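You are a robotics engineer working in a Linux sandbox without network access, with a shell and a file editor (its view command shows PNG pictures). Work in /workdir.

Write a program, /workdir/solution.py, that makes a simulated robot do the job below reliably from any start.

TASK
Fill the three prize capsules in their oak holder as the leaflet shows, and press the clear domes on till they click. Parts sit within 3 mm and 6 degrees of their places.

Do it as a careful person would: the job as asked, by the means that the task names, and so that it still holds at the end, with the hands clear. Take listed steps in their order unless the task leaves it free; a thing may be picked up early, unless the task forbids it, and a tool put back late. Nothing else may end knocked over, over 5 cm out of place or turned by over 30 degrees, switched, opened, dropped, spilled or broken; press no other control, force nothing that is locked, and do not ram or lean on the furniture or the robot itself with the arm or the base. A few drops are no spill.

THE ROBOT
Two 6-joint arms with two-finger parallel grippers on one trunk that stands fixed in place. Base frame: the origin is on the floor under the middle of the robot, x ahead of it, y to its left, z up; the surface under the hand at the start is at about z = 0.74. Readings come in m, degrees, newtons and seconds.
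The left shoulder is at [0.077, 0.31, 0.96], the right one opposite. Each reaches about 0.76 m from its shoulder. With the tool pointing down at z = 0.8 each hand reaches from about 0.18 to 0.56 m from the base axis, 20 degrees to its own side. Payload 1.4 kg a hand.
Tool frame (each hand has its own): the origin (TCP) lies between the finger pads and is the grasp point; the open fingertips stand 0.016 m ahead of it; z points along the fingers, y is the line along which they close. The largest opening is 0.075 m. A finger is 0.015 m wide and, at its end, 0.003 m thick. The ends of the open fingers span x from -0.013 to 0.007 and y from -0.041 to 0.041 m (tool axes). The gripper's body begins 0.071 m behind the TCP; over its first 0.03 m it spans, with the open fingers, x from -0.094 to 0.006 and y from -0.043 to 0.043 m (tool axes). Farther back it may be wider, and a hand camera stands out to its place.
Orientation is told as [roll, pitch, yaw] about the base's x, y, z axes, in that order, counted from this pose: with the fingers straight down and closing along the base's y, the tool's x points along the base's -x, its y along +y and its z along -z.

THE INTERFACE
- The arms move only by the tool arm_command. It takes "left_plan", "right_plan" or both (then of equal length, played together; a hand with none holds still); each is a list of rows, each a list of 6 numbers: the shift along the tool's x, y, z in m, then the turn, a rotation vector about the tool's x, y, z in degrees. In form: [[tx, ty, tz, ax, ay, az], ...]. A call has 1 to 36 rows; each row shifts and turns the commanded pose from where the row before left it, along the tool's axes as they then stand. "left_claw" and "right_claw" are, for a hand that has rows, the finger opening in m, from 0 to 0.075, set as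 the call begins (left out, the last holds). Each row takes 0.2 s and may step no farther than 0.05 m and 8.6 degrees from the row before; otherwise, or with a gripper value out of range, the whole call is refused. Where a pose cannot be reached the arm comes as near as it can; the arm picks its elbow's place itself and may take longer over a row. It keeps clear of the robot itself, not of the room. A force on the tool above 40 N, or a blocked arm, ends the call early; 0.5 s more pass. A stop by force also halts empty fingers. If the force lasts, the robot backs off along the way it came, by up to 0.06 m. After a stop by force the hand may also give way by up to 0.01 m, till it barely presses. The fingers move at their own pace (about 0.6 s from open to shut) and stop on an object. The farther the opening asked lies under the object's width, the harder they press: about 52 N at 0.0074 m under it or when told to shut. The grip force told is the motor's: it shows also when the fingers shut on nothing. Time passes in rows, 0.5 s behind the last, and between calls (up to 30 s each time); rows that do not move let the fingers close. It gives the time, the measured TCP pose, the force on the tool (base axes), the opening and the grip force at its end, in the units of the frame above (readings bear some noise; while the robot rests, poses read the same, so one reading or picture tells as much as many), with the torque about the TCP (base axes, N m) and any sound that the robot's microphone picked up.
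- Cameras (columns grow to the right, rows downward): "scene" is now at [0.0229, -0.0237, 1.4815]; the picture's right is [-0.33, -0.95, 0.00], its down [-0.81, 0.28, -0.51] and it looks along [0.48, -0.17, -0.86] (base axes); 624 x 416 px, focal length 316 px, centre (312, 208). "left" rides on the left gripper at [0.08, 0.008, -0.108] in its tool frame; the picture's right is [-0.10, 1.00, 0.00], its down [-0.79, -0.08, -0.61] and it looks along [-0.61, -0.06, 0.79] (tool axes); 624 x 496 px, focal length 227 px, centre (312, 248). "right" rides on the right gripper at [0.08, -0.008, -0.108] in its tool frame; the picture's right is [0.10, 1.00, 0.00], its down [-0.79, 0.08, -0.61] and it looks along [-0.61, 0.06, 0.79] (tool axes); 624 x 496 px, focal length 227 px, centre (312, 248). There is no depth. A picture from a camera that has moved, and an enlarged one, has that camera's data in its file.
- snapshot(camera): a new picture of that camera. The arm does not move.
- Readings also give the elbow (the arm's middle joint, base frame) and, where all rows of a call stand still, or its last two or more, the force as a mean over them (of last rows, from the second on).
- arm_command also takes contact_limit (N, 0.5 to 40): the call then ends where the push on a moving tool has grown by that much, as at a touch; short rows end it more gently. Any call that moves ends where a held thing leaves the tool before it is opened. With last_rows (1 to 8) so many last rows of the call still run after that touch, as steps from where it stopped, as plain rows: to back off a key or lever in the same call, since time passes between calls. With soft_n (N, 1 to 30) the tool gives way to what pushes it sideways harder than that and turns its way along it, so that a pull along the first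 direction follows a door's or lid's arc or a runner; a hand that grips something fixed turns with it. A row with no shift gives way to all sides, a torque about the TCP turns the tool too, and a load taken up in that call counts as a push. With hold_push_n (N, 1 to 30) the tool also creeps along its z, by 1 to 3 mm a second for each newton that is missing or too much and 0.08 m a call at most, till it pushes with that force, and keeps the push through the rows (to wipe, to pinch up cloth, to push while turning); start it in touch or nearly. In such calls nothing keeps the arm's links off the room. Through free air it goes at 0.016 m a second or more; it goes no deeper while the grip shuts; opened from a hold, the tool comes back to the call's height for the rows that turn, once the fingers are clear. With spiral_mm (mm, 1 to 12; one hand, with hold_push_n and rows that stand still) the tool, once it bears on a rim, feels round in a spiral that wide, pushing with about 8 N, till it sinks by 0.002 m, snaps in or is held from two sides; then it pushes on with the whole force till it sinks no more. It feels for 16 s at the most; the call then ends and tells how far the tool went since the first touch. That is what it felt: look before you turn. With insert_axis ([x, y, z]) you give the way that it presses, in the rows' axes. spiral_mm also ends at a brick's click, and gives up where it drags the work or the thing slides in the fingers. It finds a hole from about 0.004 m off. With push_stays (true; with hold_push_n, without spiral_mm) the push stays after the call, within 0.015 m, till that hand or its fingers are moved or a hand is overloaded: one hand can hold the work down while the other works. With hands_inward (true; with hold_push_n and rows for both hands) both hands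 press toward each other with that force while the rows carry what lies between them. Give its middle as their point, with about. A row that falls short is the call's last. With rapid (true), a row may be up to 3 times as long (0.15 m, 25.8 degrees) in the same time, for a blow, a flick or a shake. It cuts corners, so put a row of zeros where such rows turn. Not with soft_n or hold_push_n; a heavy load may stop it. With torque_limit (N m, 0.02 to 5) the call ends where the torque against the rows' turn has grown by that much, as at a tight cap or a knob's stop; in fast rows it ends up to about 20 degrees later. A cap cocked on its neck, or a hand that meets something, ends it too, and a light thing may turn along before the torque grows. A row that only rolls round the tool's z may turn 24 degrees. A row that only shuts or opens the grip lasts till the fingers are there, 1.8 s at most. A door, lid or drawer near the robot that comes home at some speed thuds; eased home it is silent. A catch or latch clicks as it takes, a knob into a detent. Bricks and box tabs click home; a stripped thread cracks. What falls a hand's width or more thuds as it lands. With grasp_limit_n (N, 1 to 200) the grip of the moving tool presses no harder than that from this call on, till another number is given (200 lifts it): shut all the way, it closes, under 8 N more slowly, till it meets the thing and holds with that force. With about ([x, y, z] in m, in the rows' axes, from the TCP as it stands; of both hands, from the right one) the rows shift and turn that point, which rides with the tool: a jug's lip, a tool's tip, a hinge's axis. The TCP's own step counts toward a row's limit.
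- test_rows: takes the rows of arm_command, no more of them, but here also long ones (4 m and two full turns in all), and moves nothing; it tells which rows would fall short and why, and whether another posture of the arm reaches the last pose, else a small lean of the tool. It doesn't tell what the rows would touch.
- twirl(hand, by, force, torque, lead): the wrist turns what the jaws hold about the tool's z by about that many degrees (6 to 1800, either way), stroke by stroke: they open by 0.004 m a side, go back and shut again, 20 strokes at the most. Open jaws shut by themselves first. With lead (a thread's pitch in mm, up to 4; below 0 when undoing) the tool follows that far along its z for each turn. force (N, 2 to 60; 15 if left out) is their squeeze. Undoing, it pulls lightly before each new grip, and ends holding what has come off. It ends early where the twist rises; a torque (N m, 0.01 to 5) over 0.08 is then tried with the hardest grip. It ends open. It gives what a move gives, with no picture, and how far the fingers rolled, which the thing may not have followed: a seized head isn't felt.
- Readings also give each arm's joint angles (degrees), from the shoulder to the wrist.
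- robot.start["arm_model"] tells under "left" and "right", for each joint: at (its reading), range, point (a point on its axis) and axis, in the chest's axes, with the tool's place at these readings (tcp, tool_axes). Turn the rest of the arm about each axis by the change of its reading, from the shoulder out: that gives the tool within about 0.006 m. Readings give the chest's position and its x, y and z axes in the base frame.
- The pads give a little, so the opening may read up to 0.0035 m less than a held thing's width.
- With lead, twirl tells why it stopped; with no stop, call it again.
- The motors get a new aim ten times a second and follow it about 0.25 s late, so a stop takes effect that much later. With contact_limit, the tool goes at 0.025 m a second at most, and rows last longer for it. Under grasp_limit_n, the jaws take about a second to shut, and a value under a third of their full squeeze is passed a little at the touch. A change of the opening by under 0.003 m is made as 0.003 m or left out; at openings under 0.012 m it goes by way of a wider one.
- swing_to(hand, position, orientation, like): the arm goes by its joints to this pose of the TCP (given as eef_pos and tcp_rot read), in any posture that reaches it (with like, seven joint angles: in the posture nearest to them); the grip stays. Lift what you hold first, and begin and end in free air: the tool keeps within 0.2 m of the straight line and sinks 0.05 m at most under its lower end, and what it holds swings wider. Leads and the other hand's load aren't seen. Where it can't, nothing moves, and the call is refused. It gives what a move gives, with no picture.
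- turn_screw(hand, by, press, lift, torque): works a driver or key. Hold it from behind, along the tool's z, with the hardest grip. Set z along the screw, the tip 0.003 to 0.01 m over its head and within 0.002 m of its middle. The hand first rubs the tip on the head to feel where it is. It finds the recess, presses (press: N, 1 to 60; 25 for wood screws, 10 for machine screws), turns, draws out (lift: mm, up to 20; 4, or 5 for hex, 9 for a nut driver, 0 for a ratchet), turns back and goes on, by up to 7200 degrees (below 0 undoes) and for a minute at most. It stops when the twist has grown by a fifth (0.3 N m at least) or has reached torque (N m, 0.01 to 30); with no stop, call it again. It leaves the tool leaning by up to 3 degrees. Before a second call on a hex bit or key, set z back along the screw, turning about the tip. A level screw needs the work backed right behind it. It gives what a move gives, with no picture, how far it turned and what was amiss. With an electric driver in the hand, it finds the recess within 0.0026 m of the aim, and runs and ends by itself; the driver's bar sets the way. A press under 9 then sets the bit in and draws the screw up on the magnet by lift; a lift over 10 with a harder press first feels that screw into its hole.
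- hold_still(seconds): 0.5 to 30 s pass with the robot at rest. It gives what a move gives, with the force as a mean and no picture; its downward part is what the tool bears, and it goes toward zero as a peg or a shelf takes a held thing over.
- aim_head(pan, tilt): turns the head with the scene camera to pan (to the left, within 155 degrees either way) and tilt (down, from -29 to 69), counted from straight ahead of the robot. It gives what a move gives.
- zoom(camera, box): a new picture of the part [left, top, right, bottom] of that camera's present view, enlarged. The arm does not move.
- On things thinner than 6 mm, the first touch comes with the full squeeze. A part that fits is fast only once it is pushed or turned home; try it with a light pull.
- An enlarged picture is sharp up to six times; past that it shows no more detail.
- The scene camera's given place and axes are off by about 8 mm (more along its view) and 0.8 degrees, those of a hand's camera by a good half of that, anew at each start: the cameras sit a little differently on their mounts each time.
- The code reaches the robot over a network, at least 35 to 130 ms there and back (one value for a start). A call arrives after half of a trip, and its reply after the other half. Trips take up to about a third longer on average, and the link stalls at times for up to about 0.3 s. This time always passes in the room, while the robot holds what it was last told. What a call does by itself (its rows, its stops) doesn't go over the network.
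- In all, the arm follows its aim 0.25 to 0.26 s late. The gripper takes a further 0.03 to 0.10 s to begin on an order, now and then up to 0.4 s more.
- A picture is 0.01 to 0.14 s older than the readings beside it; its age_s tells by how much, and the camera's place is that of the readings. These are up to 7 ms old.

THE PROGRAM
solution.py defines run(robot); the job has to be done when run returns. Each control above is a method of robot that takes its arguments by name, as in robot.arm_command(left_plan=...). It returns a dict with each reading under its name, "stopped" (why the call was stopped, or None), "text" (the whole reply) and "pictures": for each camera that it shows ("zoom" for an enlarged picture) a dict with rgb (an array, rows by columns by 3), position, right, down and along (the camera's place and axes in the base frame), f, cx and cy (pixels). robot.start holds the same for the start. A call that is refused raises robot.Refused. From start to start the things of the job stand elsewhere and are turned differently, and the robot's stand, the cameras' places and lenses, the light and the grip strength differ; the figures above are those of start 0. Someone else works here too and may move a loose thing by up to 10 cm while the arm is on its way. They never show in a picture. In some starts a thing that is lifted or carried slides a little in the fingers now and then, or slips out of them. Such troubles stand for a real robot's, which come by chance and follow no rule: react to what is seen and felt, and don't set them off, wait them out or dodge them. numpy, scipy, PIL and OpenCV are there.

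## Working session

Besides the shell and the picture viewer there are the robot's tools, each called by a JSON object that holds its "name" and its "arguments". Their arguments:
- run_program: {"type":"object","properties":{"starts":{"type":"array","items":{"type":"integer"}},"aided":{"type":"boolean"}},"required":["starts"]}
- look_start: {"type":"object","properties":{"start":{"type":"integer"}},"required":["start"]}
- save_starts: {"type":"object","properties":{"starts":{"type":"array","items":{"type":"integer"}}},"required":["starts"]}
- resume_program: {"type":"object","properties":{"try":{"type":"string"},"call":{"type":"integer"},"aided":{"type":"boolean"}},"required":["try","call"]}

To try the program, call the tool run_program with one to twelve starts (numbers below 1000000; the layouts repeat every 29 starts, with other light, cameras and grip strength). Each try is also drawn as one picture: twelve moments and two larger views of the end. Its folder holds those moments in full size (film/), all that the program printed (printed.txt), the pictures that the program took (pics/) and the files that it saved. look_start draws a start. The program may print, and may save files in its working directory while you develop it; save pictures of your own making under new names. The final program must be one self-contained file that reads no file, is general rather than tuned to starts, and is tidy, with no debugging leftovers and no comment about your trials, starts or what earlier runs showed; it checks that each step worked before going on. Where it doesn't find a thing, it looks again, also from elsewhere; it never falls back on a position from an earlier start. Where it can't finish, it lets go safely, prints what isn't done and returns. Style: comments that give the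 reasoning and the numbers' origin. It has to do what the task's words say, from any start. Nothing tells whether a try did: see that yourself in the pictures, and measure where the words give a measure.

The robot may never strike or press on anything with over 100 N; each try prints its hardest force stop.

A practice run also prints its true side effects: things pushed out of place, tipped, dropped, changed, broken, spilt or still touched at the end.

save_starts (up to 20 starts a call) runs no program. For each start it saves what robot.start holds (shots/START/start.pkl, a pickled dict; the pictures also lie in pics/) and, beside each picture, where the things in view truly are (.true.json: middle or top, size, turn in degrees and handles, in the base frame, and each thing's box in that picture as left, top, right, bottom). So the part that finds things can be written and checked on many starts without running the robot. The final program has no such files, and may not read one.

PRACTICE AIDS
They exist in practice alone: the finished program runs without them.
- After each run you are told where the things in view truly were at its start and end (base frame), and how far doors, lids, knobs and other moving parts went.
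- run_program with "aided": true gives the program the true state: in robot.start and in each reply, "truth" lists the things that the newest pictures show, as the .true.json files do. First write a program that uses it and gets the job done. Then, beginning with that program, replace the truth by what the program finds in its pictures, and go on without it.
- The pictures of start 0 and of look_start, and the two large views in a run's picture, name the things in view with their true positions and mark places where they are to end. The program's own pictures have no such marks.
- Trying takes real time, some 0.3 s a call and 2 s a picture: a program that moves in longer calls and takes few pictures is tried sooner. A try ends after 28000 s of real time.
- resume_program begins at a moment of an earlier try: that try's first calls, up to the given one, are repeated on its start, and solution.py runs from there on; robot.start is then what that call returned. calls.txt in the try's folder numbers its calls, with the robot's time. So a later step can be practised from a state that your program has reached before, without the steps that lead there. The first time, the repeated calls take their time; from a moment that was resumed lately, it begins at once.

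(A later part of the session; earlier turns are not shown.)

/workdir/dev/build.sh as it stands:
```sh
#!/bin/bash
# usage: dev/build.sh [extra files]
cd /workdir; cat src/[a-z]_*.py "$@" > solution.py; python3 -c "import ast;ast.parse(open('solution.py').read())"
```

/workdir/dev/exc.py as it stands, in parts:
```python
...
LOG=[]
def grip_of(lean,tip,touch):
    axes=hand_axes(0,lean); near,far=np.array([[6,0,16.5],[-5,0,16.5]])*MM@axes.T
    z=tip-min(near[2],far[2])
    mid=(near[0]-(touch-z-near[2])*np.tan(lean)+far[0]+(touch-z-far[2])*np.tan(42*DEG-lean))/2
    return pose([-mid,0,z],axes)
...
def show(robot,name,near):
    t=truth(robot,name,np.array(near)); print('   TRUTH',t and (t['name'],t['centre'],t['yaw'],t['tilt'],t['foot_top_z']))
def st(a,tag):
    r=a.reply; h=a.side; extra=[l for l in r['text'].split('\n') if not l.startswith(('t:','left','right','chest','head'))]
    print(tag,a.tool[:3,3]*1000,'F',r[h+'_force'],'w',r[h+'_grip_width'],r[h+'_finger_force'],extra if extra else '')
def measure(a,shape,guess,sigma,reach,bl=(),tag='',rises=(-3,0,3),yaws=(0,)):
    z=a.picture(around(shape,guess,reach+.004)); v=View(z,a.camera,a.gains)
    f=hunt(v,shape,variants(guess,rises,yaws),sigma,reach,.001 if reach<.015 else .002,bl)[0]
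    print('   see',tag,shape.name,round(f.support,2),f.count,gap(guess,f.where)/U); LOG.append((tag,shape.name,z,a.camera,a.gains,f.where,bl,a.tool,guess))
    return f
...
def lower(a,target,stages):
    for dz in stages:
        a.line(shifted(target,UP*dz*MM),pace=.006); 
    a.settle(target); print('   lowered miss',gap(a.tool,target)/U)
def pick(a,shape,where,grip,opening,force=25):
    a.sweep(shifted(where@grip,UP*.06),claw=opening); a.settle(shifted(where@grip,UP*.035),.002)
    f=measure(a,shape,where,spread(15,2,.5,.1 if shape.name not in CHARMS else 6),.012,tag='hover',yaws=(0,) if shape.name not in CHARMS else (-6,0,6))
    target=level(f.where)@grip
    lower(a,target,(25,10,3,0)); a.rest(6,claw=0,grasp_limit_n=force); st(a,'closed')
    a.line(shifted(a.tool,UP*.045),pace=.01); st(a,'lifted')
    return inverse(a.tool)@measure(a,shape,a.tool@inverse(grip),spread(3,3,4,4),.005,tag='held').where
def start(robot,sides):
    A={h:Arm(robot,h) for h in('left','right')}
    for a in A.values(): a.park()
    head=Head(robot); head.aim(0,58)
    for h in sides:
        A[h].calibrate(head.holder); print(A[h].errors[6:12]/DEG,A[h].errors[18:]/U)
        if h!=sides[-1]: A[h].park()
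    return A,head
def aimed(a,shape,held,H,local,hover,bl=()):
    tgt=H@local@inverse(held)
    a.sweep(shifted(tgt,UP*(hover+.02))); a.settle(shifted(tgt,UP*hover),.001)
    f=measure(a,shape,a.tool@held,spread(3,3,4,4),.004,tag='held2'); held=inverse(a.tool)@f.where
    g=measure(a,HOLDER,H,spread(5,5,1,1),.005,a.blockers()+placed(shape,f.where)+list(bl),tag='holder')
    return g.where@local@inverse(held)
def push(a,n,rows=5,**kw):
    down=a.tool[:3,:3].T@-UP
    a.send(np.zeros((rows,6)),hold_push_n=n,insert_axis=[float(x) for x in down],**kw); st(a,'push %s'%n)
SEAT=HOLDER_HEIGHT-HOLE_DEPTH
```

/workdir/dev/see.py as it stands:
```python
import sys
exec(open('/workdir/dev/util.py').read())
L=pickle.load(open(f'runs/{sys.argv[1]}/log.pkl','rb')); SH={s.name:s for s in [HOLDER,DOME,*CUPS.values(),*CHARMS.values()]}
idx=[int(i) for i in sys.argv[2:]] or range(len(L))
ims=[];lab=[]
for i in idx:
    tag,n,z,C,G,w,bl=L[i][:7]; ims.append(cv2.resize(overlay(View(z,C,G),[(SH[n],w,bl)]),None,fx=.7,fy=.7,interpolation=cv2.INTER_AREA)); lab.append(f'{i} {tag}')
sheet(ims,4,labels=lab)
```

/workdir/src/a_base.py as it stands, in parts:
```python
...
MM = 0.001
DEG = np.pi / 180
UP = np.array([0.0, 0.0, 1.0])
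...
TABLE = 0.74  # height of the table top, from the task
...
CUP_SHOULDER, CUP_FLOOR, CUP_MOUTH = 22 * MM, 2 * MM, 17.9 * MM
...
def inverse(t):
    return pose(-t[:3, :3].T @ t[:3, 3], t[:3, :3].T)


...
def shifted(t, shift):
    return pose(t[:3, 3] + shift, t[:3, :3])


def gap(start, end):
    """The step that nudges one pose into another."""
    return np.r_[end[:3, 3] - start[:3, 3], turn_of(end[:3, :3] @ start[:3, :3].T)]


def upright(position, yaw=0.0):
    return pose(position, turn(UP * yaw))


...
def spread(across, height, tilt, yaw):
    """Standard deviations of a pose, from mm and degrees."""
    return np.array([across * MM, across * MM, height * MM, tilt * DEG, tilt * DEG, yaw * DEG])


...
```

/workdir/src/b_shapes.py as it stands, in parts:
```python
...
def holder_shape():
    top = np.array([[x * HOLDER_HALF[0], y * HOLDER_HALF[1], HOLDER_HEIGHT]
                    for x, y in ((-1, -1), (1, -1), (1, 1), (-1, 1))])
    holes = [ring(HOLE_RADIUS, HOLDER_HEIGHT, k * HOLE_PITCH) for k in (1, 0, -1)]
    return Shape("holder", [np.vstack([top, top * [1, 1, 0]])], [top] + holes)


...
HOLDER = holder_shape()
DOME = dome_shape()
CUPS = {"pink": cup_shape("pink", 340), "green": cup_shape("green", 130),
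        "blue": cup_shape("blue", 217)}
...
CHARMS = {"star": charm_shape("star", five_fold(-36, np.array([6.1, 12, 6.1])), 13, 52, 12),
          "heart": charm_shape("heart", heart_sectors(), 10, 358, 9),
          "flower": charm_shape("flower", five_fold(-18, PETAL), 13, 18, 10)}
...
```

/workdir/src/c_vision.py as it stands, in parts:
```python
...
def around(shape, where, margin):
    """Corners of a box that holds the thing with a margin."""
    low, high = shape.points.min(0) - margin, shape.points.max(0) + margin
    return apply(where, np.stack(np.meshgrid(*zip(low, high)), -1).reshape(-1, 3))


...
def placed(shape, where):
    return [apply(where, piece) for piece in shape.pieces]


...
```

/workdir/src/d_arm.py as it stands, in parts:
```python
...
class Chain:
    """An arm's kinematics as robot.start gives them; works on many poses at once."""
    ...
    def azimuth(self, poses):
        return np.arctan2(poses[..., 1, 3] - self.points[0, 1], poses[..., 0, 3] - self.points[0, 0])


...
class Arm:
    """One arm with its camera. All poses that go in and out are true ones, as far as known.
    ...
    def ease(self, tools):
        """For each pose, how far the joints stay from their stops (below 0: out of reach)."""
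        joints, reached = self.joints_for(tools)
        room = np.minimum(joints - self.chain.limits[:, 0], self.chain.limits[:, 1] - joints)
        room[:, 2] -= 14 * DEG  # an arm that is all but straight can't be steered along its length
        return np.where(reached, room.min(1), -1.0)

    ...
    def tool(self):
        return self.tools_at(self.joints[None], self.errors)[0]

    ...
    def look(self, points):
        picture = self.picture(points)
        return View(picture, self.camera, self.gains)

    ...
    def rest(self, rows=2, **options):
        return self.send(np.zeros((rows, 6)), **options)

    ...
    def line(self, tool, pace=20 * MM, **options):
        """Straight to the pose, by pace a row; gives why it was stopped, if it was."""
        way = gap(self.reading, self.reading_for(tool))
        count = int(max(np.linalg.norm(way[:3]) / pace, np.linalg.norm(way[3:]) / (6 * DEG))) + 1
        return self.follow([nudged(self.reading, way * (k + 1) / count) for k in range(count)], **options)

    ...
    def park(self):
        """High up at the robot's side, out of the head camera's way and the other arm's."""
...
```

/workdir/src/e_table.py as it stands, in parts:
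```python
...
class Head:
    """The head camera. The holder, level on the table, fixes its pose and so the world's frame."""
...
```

{"name": "run_program", "arguments": {"starts": [0], "aided": true}}

```text
start 0: the program ran to its end; ended at 233 s after 194 calls; force stops 1, the hardest at 40 N; side effects: none; picture: runs/012_start0/film.png
truly, at the start (base frame, m): capsule cup middle [0.637, 0.135, 0.754], turned -1.0 degrees; puffy star charm middle [0.46, -0.048, 0.746], turned -119.0 degrees; capsule cup middle [0.448, 0.219, 0.754], turned 127.0 degrees; puffy heart charm middle [0.39, 0.09, 0.746], turned 45.0 degrees; capsule cup middle [0.554, 0.163, 0.754], turned -105.0 degrees; puffy flower charm middle [0.524, 0.231, 0.746], turned -58.0 degrees; capsule dome middle [0.516, -0.4, 0.754], turned -139.0 degrees; capsule dome middle [0.659, -0.34, 0.754], turned -102.0 degrees; capsule dome middle [0.326, -0.2, 0.754], turned -52.0 degrees; gumball bead middle [0.475, 0.445, 0.764], turned -90.0 degrees; gumball bead middle [0.475, 0.495, 0.764], turned -90.0 degrees; gumball bead middle [0.475, 0.395, 0.764], turned -90.0 degrees; bead rest middle [0.475, 0.445, 0.747], turned -90.0 degrees; dispenser tube middle [0.555, 0.345, 0.781], turned -90.0 degrees; dispenser lid middle [0.555, 0.42, 0.746], turned -90.0 degrees; catch cup middle [0.555, 0.495, 0.749], turned -90.0 degrees
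truly, at the end (base frame, m): capsule cup middle [0.637, 0.135, 0.754], turned -1.0 degrees; puffy star charm middle [0.46, -0.048, 0.746], turned -119.0 degrees; capsule cup middle [0.511, -0.03, 0.765], turned 30.0 degrees; puffy heart charm middle [0.39, 0.09, 0.746], turned 45.0 degrees; capsule cup middle [0.554, 0.163, 0.754], turned -105.0 degrees; puffy flower charm middle [0.524, 0.231, 0.746], turned -58.0 degrees; capsule dome middle [0.516, -0.4, 0.754], turned -139.0 degrees; capsule dome middle [0.659, -0.34, 0.754], turned -102.0 degrees; capsule dome middle [0.524, -0.022, 0.784], turned -48.0 degrees; gumball bead middle [0.475, 0.495, 0.764], turned -90.0 degrees; gumball bead middle [0.475, 0.445, 0.764], turned -90.0 degrees; bead rest middle [0.475, 0.445, 0.747], turned -90.0 degrees; gumball bead middle [0.475, 0.395, 0.764], turned -90.0 degrees; catch cup middle [0.555, 0.495, 0.749], turned -90.0 degrees; dispenser lid middle [0.555, 0.42, 0.746], turned -90.0 degrees; dispenser tube middle [0.555, 0.345, 0.781], turned -90.0 degrees
.  -0.1]
   lowered miss [ 0.8 -1.7  3.   0.  -0.2  0.1]
in cup [505.1 -29.1 791.2] F [-1.1, 0.4, 0.3] w 0.0 0.1 
   TRUTH ('puffy heart charm', [0.39, 0.09, 0.746], 45.0, 0, [0.74, 0.752])
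   see in cup heart 0.57 214 [ 0.6  2.1  1.3 -0.4 -0.5 -3. ]
open [505.7 -29.9 792.3] F [0.1, 0.1, 0.2] w 0.006 0.1 
   TRUTH ('puffy heart charm', [0.39, 0.09, 0.746], 45.0, 0, [0.74, 0.752])
   TRUTH ('puffy heart charm', [0.39, 0.09, 0.746], 45.0, 0, [0.74, 0.752])
   see hover dome 0.76 459 [-0.4 -1.6 -1.4 -0.   0.1 -0. ]
   lowered miss [-0.3  0.2  0.1 -0.2  0.3  0.2]
closed [ 323.5 -208.3  758. ] F [0.3, 1.3, 0.2] w 0.0428 26.0 
lifted [ 321.3 -209.1  800. ] F [0.4, 0.7, -0.2] w 0.0428 26.1 
   see held dome 0.71 459 [ 0.4 -0.1  0.9 -0.8  0.6  0.3]
held vs plan [-0.7 -0.2 -0.7  0.4  0.9 -0.5]
   see held2 dome 0.7 459 [-0.  -0.   0.1  0.4 -0.4 -0.1]
   see holder holder 0.84 357 [ 0.1  0.8  0.3  0.2 -0.1  0.1]
   lowered miss [ 0.3 -0.1 -0.5 -0.1  0.3  0.1]
above [507.9 -36.6 800.2] F [0.3, 0.0, -1.1] w 0.0428 25.3 
   TRUTH ('capsule dome', [0.511, -0.03, 0.796], -42.0, 1, [0.781, 0.81])
down [508.8 -35.9 799.8] F [-0.1, -0.2, 0.5] w 0.0428 26.0 
[ 0.5  0.8  9.1  0.3 -0.5 -0. ]
down [509.1 -35.6 798.3] F [-0.8, -0.2, -0.2] w 0.0428 25.2 
[ 0.9  1.1  7.6  0.4 -0.7 -0. ]
down [510.2 -35.1 797. ] F [0.3, -0.6, 1.5] w 0.0428 25.5 
[ 2.   1.6  6.4  0.6 -0.9 -0.1]
down [511.  -34.8 796.9] F [0.4, -0.1, 2.4] w 0.0428 26.2 
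[ 2.8  1.9  6.3  0.7 -1.1 -0.1]
   TRUTH ('capsule dome', [0.515, -0.028, 0.793], -42.0, 1, [0.779, 0.808])
down [511.4 -33.9 795.7] F [-2.1, -1.5, 4.0] w 0.0427 25.6 
[ 3.2  2.8  5.1  0.7 -1.3 -0. ]
down [512.9 -34.5 794.9] F [-1.8, -1.4, 5.0] w 0.0426 24.9 
[ 4.7  2.2  4.3  0.8 -1.6 -0.2]
down [513.1 -34.1 794.8] F [-1.5, -0.6, 6.5] w 0.0426 24.8 
[ 4.9  2.7  4.1  0.8 -1.8 -0.2]
   TRUTH ('capsule dome', [0.517, -0.027, 0.792], -43.0, 4, [0.776, 0.808])
push 20 [515.9 -30.5 787.4] F [-4.0, -2.7, 11.5] w 0.0423 24.1 
[ 7.7  6.3 -3.3  1.5 -2.7 -0.1]
   TRUTH ('capsule dome', [0.522, -0.023, 0.787], -47.0, 28, [0.761, 0.812])
push 30 [517.3 -29.4 783.1] F [-6.7, -4.8, 20.5] w 0.0425 24.0 
[ 9.1  7.3 -7.6  1.7 -3.  -0.1]
   TRUTH ('capsule dome', [0.524, -0.022, 0.784], -48.0, 38, [0.756, 0.812])
open [521.4 -27.8 776.8] F [1.2, 0.2, 0.3] w 0.0605 0.0 ['stops so far: 1, the hardest at 40 N', 'stopped in row 1 (right hand): the force on the tool passed its limit at 40 N (the readings are from after the stop); the commanded pose is now the measured one']
```

```bash
cd /workdir && head -42 runs/012_start0/printed.txt; python3 dev/see.py 012_start0 4 5 6 9 10 11 12
```

```text
[ 0.3  0.   0.6 -0.   1.3 -1.1] [-0.6 -1.1  8.2  0.4 -0.1 -0.3]
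[-0.5  0.5  0.3  2.4 -0.5  1.5] [-3.1  0.1  2.1  0.  -0.2 -0. ]
   see hover green cup 0.87 406 [-1.6  2.9 -1.2  0.2 -0.1  0. ]
   lowered miss [0.2 0.2 0.2 0.2 0.1 0.2]
closed [445.6 217.5 769.8] F [0.7, 0.1, 0.3] w 0.0423 24.2 
lifted [442.8 218.1 809.9] F [0.1, -0.9, -0.2] w 0.0423 24.1 
   see held green cup 0.7 399 [-1.4  0.4 -0.5  0.4 -0.1  0.3]
   see held2 green cup 0.71 399 [-0.1  0.3 -0.   0.2  0.  -0.4]
   see holder holder 0.89 336 [-0.7 -0.3  0.5 -0.1  0.3 -0. ]
   lowered miss [-1.6  0.7 -2.4  0.2  0.2 -0. ]
above [511.5 -33.9 794.2] F [0.4, -0.4, 0.9] w 0.0423 23.3 
down [510.3 -32.8 789.3] F [-0.3, 0.5, -0.3] w 0.0423 23.8 
[ 0.4  0.4  8.9 -0.1  0.   0.1]
down [510.7 -33.5 786.6] F [0.2, -0.1, 1.5] w 0.0423 24.4 
[ 0.8 -0.3  6.2 -0.2 -0.1  0.1]
down [510.6 -32.8 782.6] F [0.5, -0.7, 0.1] w 0.0423 23.6 
[ 0.6  0.5  2.2 -0.2 -0.1  0.1]
down [510.8 -32.5 779.5] F [-1.9, 0.1, 0.9] w 0.0423 24.1 
[ 0.8  0.7 -0.9 -0.2 -0.1  0.1]
down [511.  -33.4 779.1] F [1.2, -0.7, 2.8] w 0.0423 23.9 
[ 1.1 -0.2 -1.2 -0.3 -0.2  0.1]
   TRUTH ('capsule cup', [0.51, -0.031, 0.765], 103.0, 0, [0.751, 0.779])
push 20 [511.9 -33.6 777. ] F [-2.7, 2.2, 9.6] w 0.0423 23.2 
[ 2.  -0.3 -3.4 -0.3 -0.5  0.2]
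   TRUTH ('capsule cup', [0.51, -0.031, 0.765], 102.0, 0, [0.751, 0.779])
push 30 [512.8 -34.1 773.9] F [-9.0, 5.3, 19.0] w 0.042 22.3 
[ 2.9 -0.9 -6.5 -0.1 -0.4  0.3]
   TRUTH ('capsule cup', [0.511, -0.031, 0.765], 101.0, 1, [0.751, 0.779])
open [511.8 -39.2 772.7] F [-8.0, 4.2, 17.6] w 0.0598 0.1 
   TRUTH ('capsule cup', [0.511, -0.03, 0.765], 99.0, 0, [0.751, 0.779])
ease [-14.8]
   see hover heart 0.82 212 [-2.5  4.1 -0.6 -0.1  0.1  1.2]
   lowered miss [-18.   -5.9 -35.    2.1  -2.1  12. ]
closed [408.9  90.6 794.5] F [-0.5, -0.6, 0.1] w 0.0 0.1 
lifted [407.7  91.1 835.7] F [0.5, 0.1, -0.9] w 0.0 0.2 
   see held heart 0.21 210 [-5.3  5.1 -3.8  1.5  2.   0.2]
held vs plan [-3.2  5.4  5.3 -2.1 -1.4  0.4]
   TRUTH ('puffy heart charm', [0.39, 0.09, 0.746], 45.0, 0, [0.74, 0.752])
   see held2 heart 0.33 207 [-3.7 -2.4 -3.3 -1.   0.5  1.3]
   see holder holder 0.89 356 [-0.4 -0.3  0.3 -0.4 -0.  -0.1]
   lowered miss [ 0.8 -1.7  3.   0.  -0.2  0.1]
in cup [505.1 -29.1 791.2] F [-1.1, 0.4, 0.3] w 0.0 0.1 
```

View /workdir/tmp/m.png

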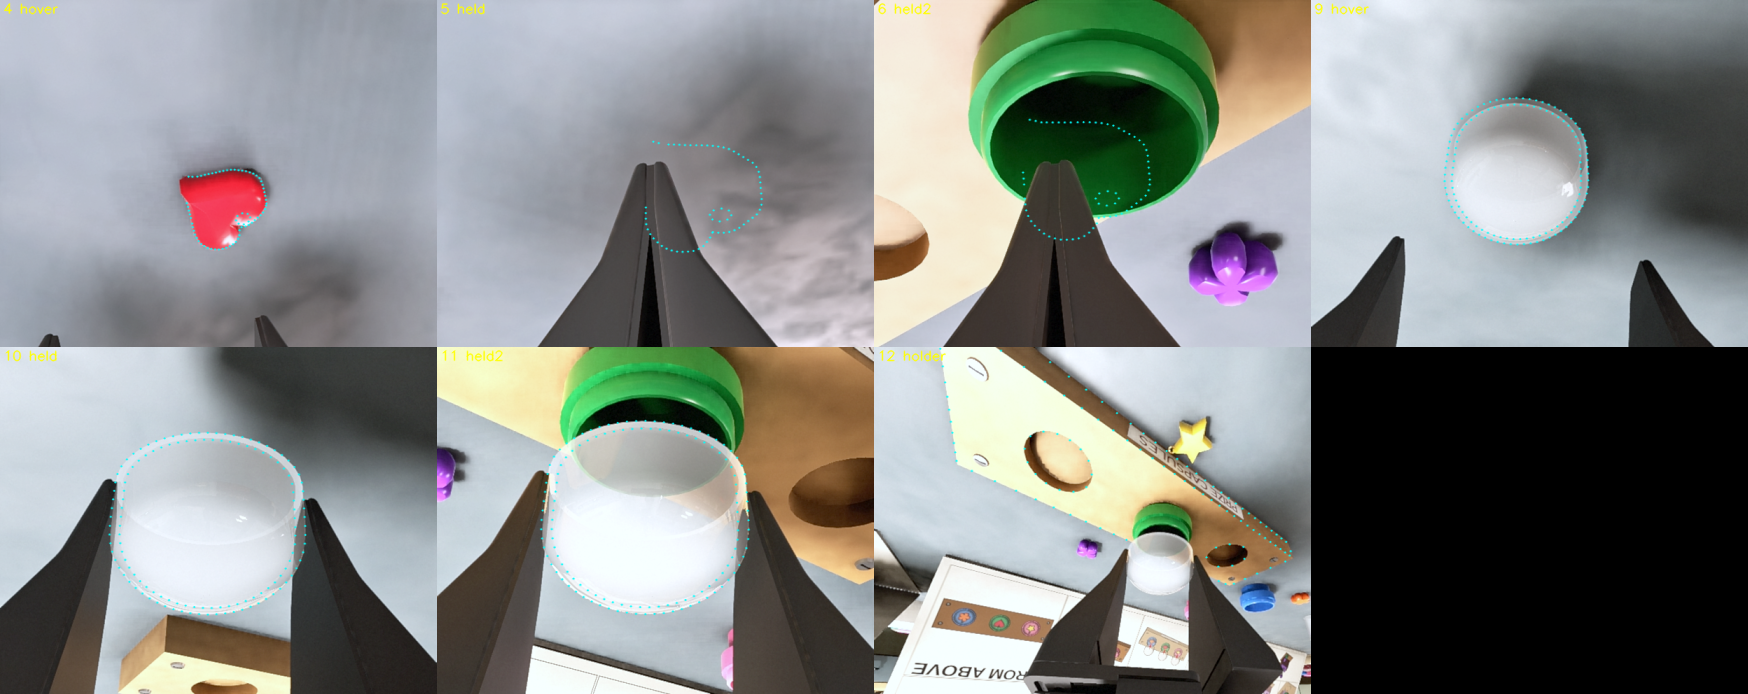

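```bash
cd /workdir && sed -i 's/^HOLDER_HEIGHT = .*/HOLDER_HEIGHT = 20 * MM/' src/a_base.py && python3 - <<'E'
s=open('/workdir/src/b_shapes.py').read()
s=s.replace("[np.vstack([top, top * [1, 1, 0]])]","[np.vstack([top, top - UP * 18.2 * MM])]")
open('/workdir/src/b_shapes.py','w').write(s)
E
cat >> dev/exc.py <<'E'
def save(name,A,head,**kw):
    d={'A':{h:{k:v for k,v in a.__dict__.items() if k not in('robot','chain')} for h,a in A.items()},'chain':{h:a.chain.__dict__ for h,a in A.items()},'head':{k:v for k,v in head.__dict__.items() if k!='robot'},'kw':kw}
    pickle.dump(d,open(name+'.pkl','wb')); print('CHECKPOINT',name,max(a.reply['t'] for a in A.values()))
def load(robot,path):
    d=pickle.load(open('/workdir/runs/'+path+'.pkl','rb')); A={}
    for h in d['A']:
        a=A[h]=Arm.__new__(Arm); a.__dict__.update(d['A'][h]); a.robot=robot; a.chain=Chain.__new__(Chain); a.chain.__dict__.update(d['chain'][h])
    head=Head(robot); head.__dict__.update(d['head'])
    return A,head,d['kw']
E
cat > dev/ex6.py <<'E'
def run(robot):
  try:
    A,head=start(robot,['right','left']); a=A['left']; H=head.holder; off=H[:3,3]-[.51,-.03,TABLE]; hole=H[:3,3]
    lean=21*DEG; grip=grip_of(lean,13*MM,18*MM); cup=CUPS['green']
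    w=upright(np.array([.448,.219,TABLE])+off); w=upright(w[:3,3],a.chain.azimuth(w))
    held=pick(a,cup,w,grip,.065); hd=a.chain.azimuth(H)
    tgt=aimed(a,cup,held,H,upright([0,0,SEAT],hd),.022); save('c0',A,head,tgt=tgt,held=held)
    lower(a,shifted(tgt,UP*.0115),(5,2,0)); st(a,'above')
    a.line(shifted(tgt,-UP*.003),pace=.003); st(a,'down'); print(gap(tgt,a.tool)/U)
    a.rest(4,claw=.06); st(a,'open'); a.line(shifted(a.tool,UP*.06)); show(robot,'cup',hole); save('c1',A,head)
    cupw=placed(cup,shifted(H,UP*SEAT))
    ch=CHARMS['heart']; w=upright(np.array([.39,.09,TABLE])+off,135*DEG); grip=upright([0,0,0],-70*DEG)@grip_of(lean,3*MM,7*MM)
    print('ease',a.ease(np.array([w@grip,H@grip]))/DEG)
    held=pick(a,ch,w,grip,.045,12); print('held vs plan',gap(inverse(grip),held)/U); show(robot,'heart',hole)
    tgt=aimed(a,ch,held,H,upright([0,0,SEAT+CUP_FLOOR]),.033,cupw); save('c2',A,head,tgt=tgt,held=held)
    lower(a,shifted(tgt,UP*.017),(12,6,2,0)); st(a,'in cup'); show(robot,'heart',hole); measure(a,ch,a.tool@held,spread(3,3,4,4),.004,tag='in cup')
    a.rest(4,claw=a.width+.005); st(a,'open'); show(robot,'heart',hole)
    a.line(shifted(a.tool,UP*.06)); a.park(); show(robot,'heart',hole)
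    a=A['right']; grip=grip_of(lean,3*MM,8*MM); w=upright(np.array([.326,-.2,TABLE])+off); w=upright(w[:3,3],a.chain.azimuth(w))
    held=pick(a,DOME,w,grip,.065); print('held vs plan',gap(inverse(grip),held)/U); hd=a.chain.azimuth(H)
    tgt=aimed(a,DOME,held,H,upright([0,0,SEAT+CUP_SHOULDER],hd),.02,cupw); save('c3',A,head,tgt=tgt,held=held)
    lower(a,shifted(tgt,UP*.009),(5,2,0)); st(a,'above'); show(robot,'dome',hole)
    push(a,12,spiral_mm=3); print(gap(tgt,a.tool)/U); show(robot,'dome',hole)
    a.rest(); st(a,'rest')
    head.look(around(HOLDER,H,.02))
  finally: pickle.dump(LOG,open('log.pkl','wb'))
E
dev/build.sh dev/exc.py dev/ex6.py
```

```text
(no output)
```

{"name": "run_program", "arguments": {"starts": [0], "aided": true}}

```text
start 0: the program ran to its end; ended at 228 s after 163 calls; force stops 0; side effects: capsule dome is still touched; picture: runs/013_start0/film.png
truly, at the start (base frame, m): capsule cup middle [0.637, 0.135, 0.754], turned -1.0 degrees; puffy star charm middle [0.46, -0.048, 0.746], turned -119.0 degrees; capsule cup middle [0.448, 0.219, 0.754], turned 127.0 degrees; puffy heart charm middle [0.39, 0.09, 0.746], turned 45.0 degrees; capsule cup middle [0.554, 0.163, 0.754], turned -105.0 degrees; puffy flower charm middle [0.524, 0.231, 0.746], turned -58.0 degrees; capsule dome middle [0.516, -0.4, 0.754], turned -139.0 degrees; capsule dome middle [0.659, -0.34, 0.754], turned -102.0 degrees; capsule dome middle [0.326, -0.2, 0.754], turned -52.0 degrees; gumball bead middle [0.475, 0.445, 0.764], turned -90.0 degrees; gumball bead middle [0.475, 0.495, 0.764], turned -90.0 degrees; gumball bead middle [0.475, 0.395, 0.764], turned -90.0 degrees; bead rest middle [0.475, 0.445, 0.747], turned -90.0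 degrees; dispenser tube middle [0.555, 0.345, 0.781], turned -90.0 degrees; dispenser lid middle [0.555, 0.42, 0.746], turned -90.0 degrees; catch cup middle [0.555, 0.495, 0.749], turned -90.0 degrees
truly, at the end (base frame, m): capsule cup middle [0.637, 0.135, 0.754], turned -1.0 degrees; puffy star charm middle [0.46, -0.048, 0.746], turned -119.0 degrees; capsule cup middle [0.51, -0.029, 0.765], turned 99.0 degrees; puffy heart charm middle [0.509, -0.029, 0.76], turned -83.0 degrees; capsule cup middle [0.554, 0.163, 0.754], turned -105.0 degrees; puffy flower charm middle [0.524, 0.231, 0.746], turned -58.0 degrees; capsule dome middle [0.659, -0.34, 0.754], turned -102.0 degrees; capsule dome middle [0.519, -0.026, 0.791], turned -44.0 degrees; puffy butterfly charm middle [0.601, -0.06, 0.746], turned -78.0 degrees; capsule leaflet middle [0.817, 0.02, 0.873], turned -90.0 degrees; gumball bead middle [0.475, 0.495, 0.764], turned -90.0 degrees; gumball bead middle [0.475, 0.445, 0.764], turned -90.0 degrees; bead rest middle [0.475, 0.445, 0.747], turned -90.0 degrees; gumball bead middle [0.475, 0.395, 0.764], turned -90.0 degrees; dispenser tube middle [0.555, 0.345, 0.781], turned -90.0 degrees; catch cup middle [0.555, 0.495, 0.749], turned -90.0 degrees
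  see held2 green cup 0.73 398 [-0.3  0.4  0.2  0.2  0.1  0.1]
   see holder holder 0.84 350 [ 4.3 -2.8  1.4 -0.5 -0.8 -0.3]
CHECKPOINT c0 94.2
   lowered miss [ 0.4 -0.1  0.  -0.   0.1  0.2]
above [510.3 -32.8 792.6] F [1.5, 0.3, -0.7] w 0.0423 26.4 
down [511.7 -33.6 785.9] F [0.2, -0.5, 0.3] w 0.0423 26.0 
[ 0.9 -0.7  4.8 -0.2 -0.2 -0.1]
open [511.6 -33.6 785.8] F [-0.2, -0.4, 0.4] w 0.0603 0.0 
   TRUTH ('capsule cup', [0.51, -0.031, 0.765], 102.0, 0, [0.751, 0.779])
CHECKPOINT c1 110.2
ease [17.  35.5]
   see hover heart 0.89 199 [-1.1 -0.2 -3.3  0.3 -0.1 -0.1]
   lowered miss [-0.3 -0.4 -0.6 -0.  -0.  -0. ]
closed [390.8  80.9 758.9] F [-0.6, 0.3, -0.4] w 0.023 9.4 
lifted [389.8  81.4 801.7] F [-0.9, -0.1, -0.1] w 0.023 8.5 
   see held heart 0.83 198 [ 0.7 -0.5 -2.2  0.  -0.9  0.3]
held vs plan [ 0.9 -0.8  2.   0.6 -0.4 -0.5]
   TRUTH ('puffy heart charm', [0.391, 0.09, 0.789], 46.0, 0, [0.783, 0.795])
   see held2 heart 0.83 199 [-0.4  0.9  0.7 -0.4  0.9 -0.5]
   see holder holder 0.88 210 [ 4.6 -2.7  2.4 -0.8 -0.4  0.1]
CHECKPOINT c2 150.9
   lowered miss [-2.4  1.2 -2.5  0.3  0.6  0.1]
in cup [518.3 -34.9 797. ] F [0.0, 1.7, 4.7] w 0.023 9.3 
   TRUTH ('puffy heart charm', [0.515, -0.029, 0.78], -88.0, 3, [0.774, 0.787])
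   see in cup heart 0.84 200 [-0.1  0.5  0.3  0.5 -1.7  1. ]
open [518.4 -34.6 796.8] F [0.4, 0.3, 4.8] w 0.0275 0.1 
   TRUTH ('puffy heart charm', [0.511, -0.029, 0.762], -81.0, 9, [0.754, 0.771])
   TRUTH ('puffy heart charm', [0.509, -0.029, 0.76], -81.0, 0, [0.754, 0.766])
   see hover dome 0.73 459 [ 0.  -1.3  0.2 -0.   0.  -0. ]
   lowered miss [-0.4  0.1 -0.3 -0.   0.  -0.1]
closed [ 323.9 -208.1  760.2] F [-0.2, 0.0, 0.5] w 0.0428 24.9 
lifted [ 321.7 -208.9  802.3] F [-0.2, 0.4, -0.5] w 0.0428 24.3 
   see held dome 0.71 459 [ 0.5  0.   0.4 -0.6  0.5 -0.5]
held vs plan [-0.6 -0.2 -0.2  0.6  0.7  0.3]
   see held2 dome 0.72 459 [ 0.1  0.1  0.   0.6 -0.5 -1. ]
   see holder holder 0.84 353 [-0.   0.9  0.1  0.2 -0.1  0.1]
CHECKPOINT c3 197.5
   lowered miss [-0.2 -0.3 -1.6  0.2 -0.  -0. ]
above [508.1 -36.5 803.8] F [-0.3, -0.8, -0.9] w 0.0428 25.3 
   TRUTH ('capsule dome', [0.512, -0.03, 0.797], -40.0, 0, [0.783, 0.811])
push 12 [512.6 -32.1 794.8] F [-1.6, -2.8, 8.1] w 0.0425 23.4 ['the right tool went since the first touch: [0.0001, 0.0004, -0.0014]']
[ 4.7  4.6  1.6  1.4 -5.1 -0.9]
   TRUTH ('capsule dome', [0.519, -0.026, 0.791], -44.0, 10, [0.772, 0.809])
rest [512.6 -32.1 794.9] F [-2.5, -2.6, 8.0] w 0.0425 23.2
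```

```bash
cd /workdir && head -32 runs/013_start0/printed.txt
```

```text
[ 0.4 -0.1  0.6  0.1  1.2 -1.2] [-0.6 -0.9  8.1  0.5 -0.1 -0.2]
[-0.7 -0.9  0.5  3.8 -1.4  0.6] [-2.9 -2.   2.1 -0.7 -0.3 -0.3]
   see hover green cup 0.86 405 [ 0.5 -0.8 -4.1  0.2 -0.6 -0. ]
   lowered miss [-0.2  0.1  0.1 -0.1  0.1 -0.1]
closed [445.2 214.8 764.8] F [-0.5, 0.7, 0.4] w 0.0423 25.9 
lifted [443.4 215.5 805. ] F [-0.8, -0.4, -0.6] w 0.0423 25.7 
   see held green cup 0.69 398 [ 2.9 -0.9  1.4 -0.1 -0.8 -0.3]
   see held2 green cup 0.73 398 [-0.3  0.4  0.2  0.2  0.1  0.1]
   see holder holder 0.84 350 [ 4.3 -2.8  1.4 -0.5 -0.8 -0.3]
CHECKPOINT c0 94.2
   lowered miss [ 0.4 -0.1  0.  -0.   0.1  0.2]
above [510.3 -32.8 792.6] F [1.5, 0.3, -0.7] w 0.0423 26.4 
down [511.7 -33.6 785.9] F [0.2, -0.5, 0.3] w 0.0423 26.0 
[ 0.9 -0.7  4.8 -0.2 -0.2 -0.1]
open [511.6 -33.6 785.8] F [-0.2, -0.4, 0.4] w 0.0603 0.0 
   TRUTH ('capsule cup', [0.51, -0.031, 0.765], 102.0, 0, [0.751, 0.779])
CHECKPOINT c1 110.2
ease [17.  35.5]
   see hover heart 0.89 199 [-1.1 -0.2 -3.3  0.3 -0.1 -0.1]
   lowered miss [-0.3 -0.4 -0.6 -0.  -0.  -0. ]
closed [390.8  80.9 758.9] F [-0.6, 0.3, -0.4] w 0.023 9.4 
lifted [389.8  81.4 801.7] F [-0.9, -0.1, -0.1] w 0.023 8.5 
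   see held heart 0.83 198 [ 0.7 -0.5 -2.2  0.  -0.9  0.3]
held vs plan [ 0.9 -0.8  2.   0.6 -0.4 -0.5]
   TRUTH ('puffy heart charm', [0.391, 0.09, 0.789], 46.0, 0, [0.783, 0.795])
   see held2 heart 0.83 199 [-0.4  0.9  0.7 -0.4  0.9 -0.5]
   see holder holder 0.88 210 [ 4.6 -2.7  2.4 -0.8 -0.4  0.1]
CHECKPOINT c2 150.9
   lowered miss [-2.4  1.2 -2.5  0.3  0.6  0.1]
in cup [518.3 -34.9 797. ] F [0.0, 1.7, 4.7] w 0.023 9.3 
   TRUTH ('puffy heart charm', [0.515, -0.029, 0.78], -88.0, 3, [0.774, 0.787])
   see in cup heart 0.84 200 [-0.1  0.5  0.3  0.5 -1.7  1. ]
```

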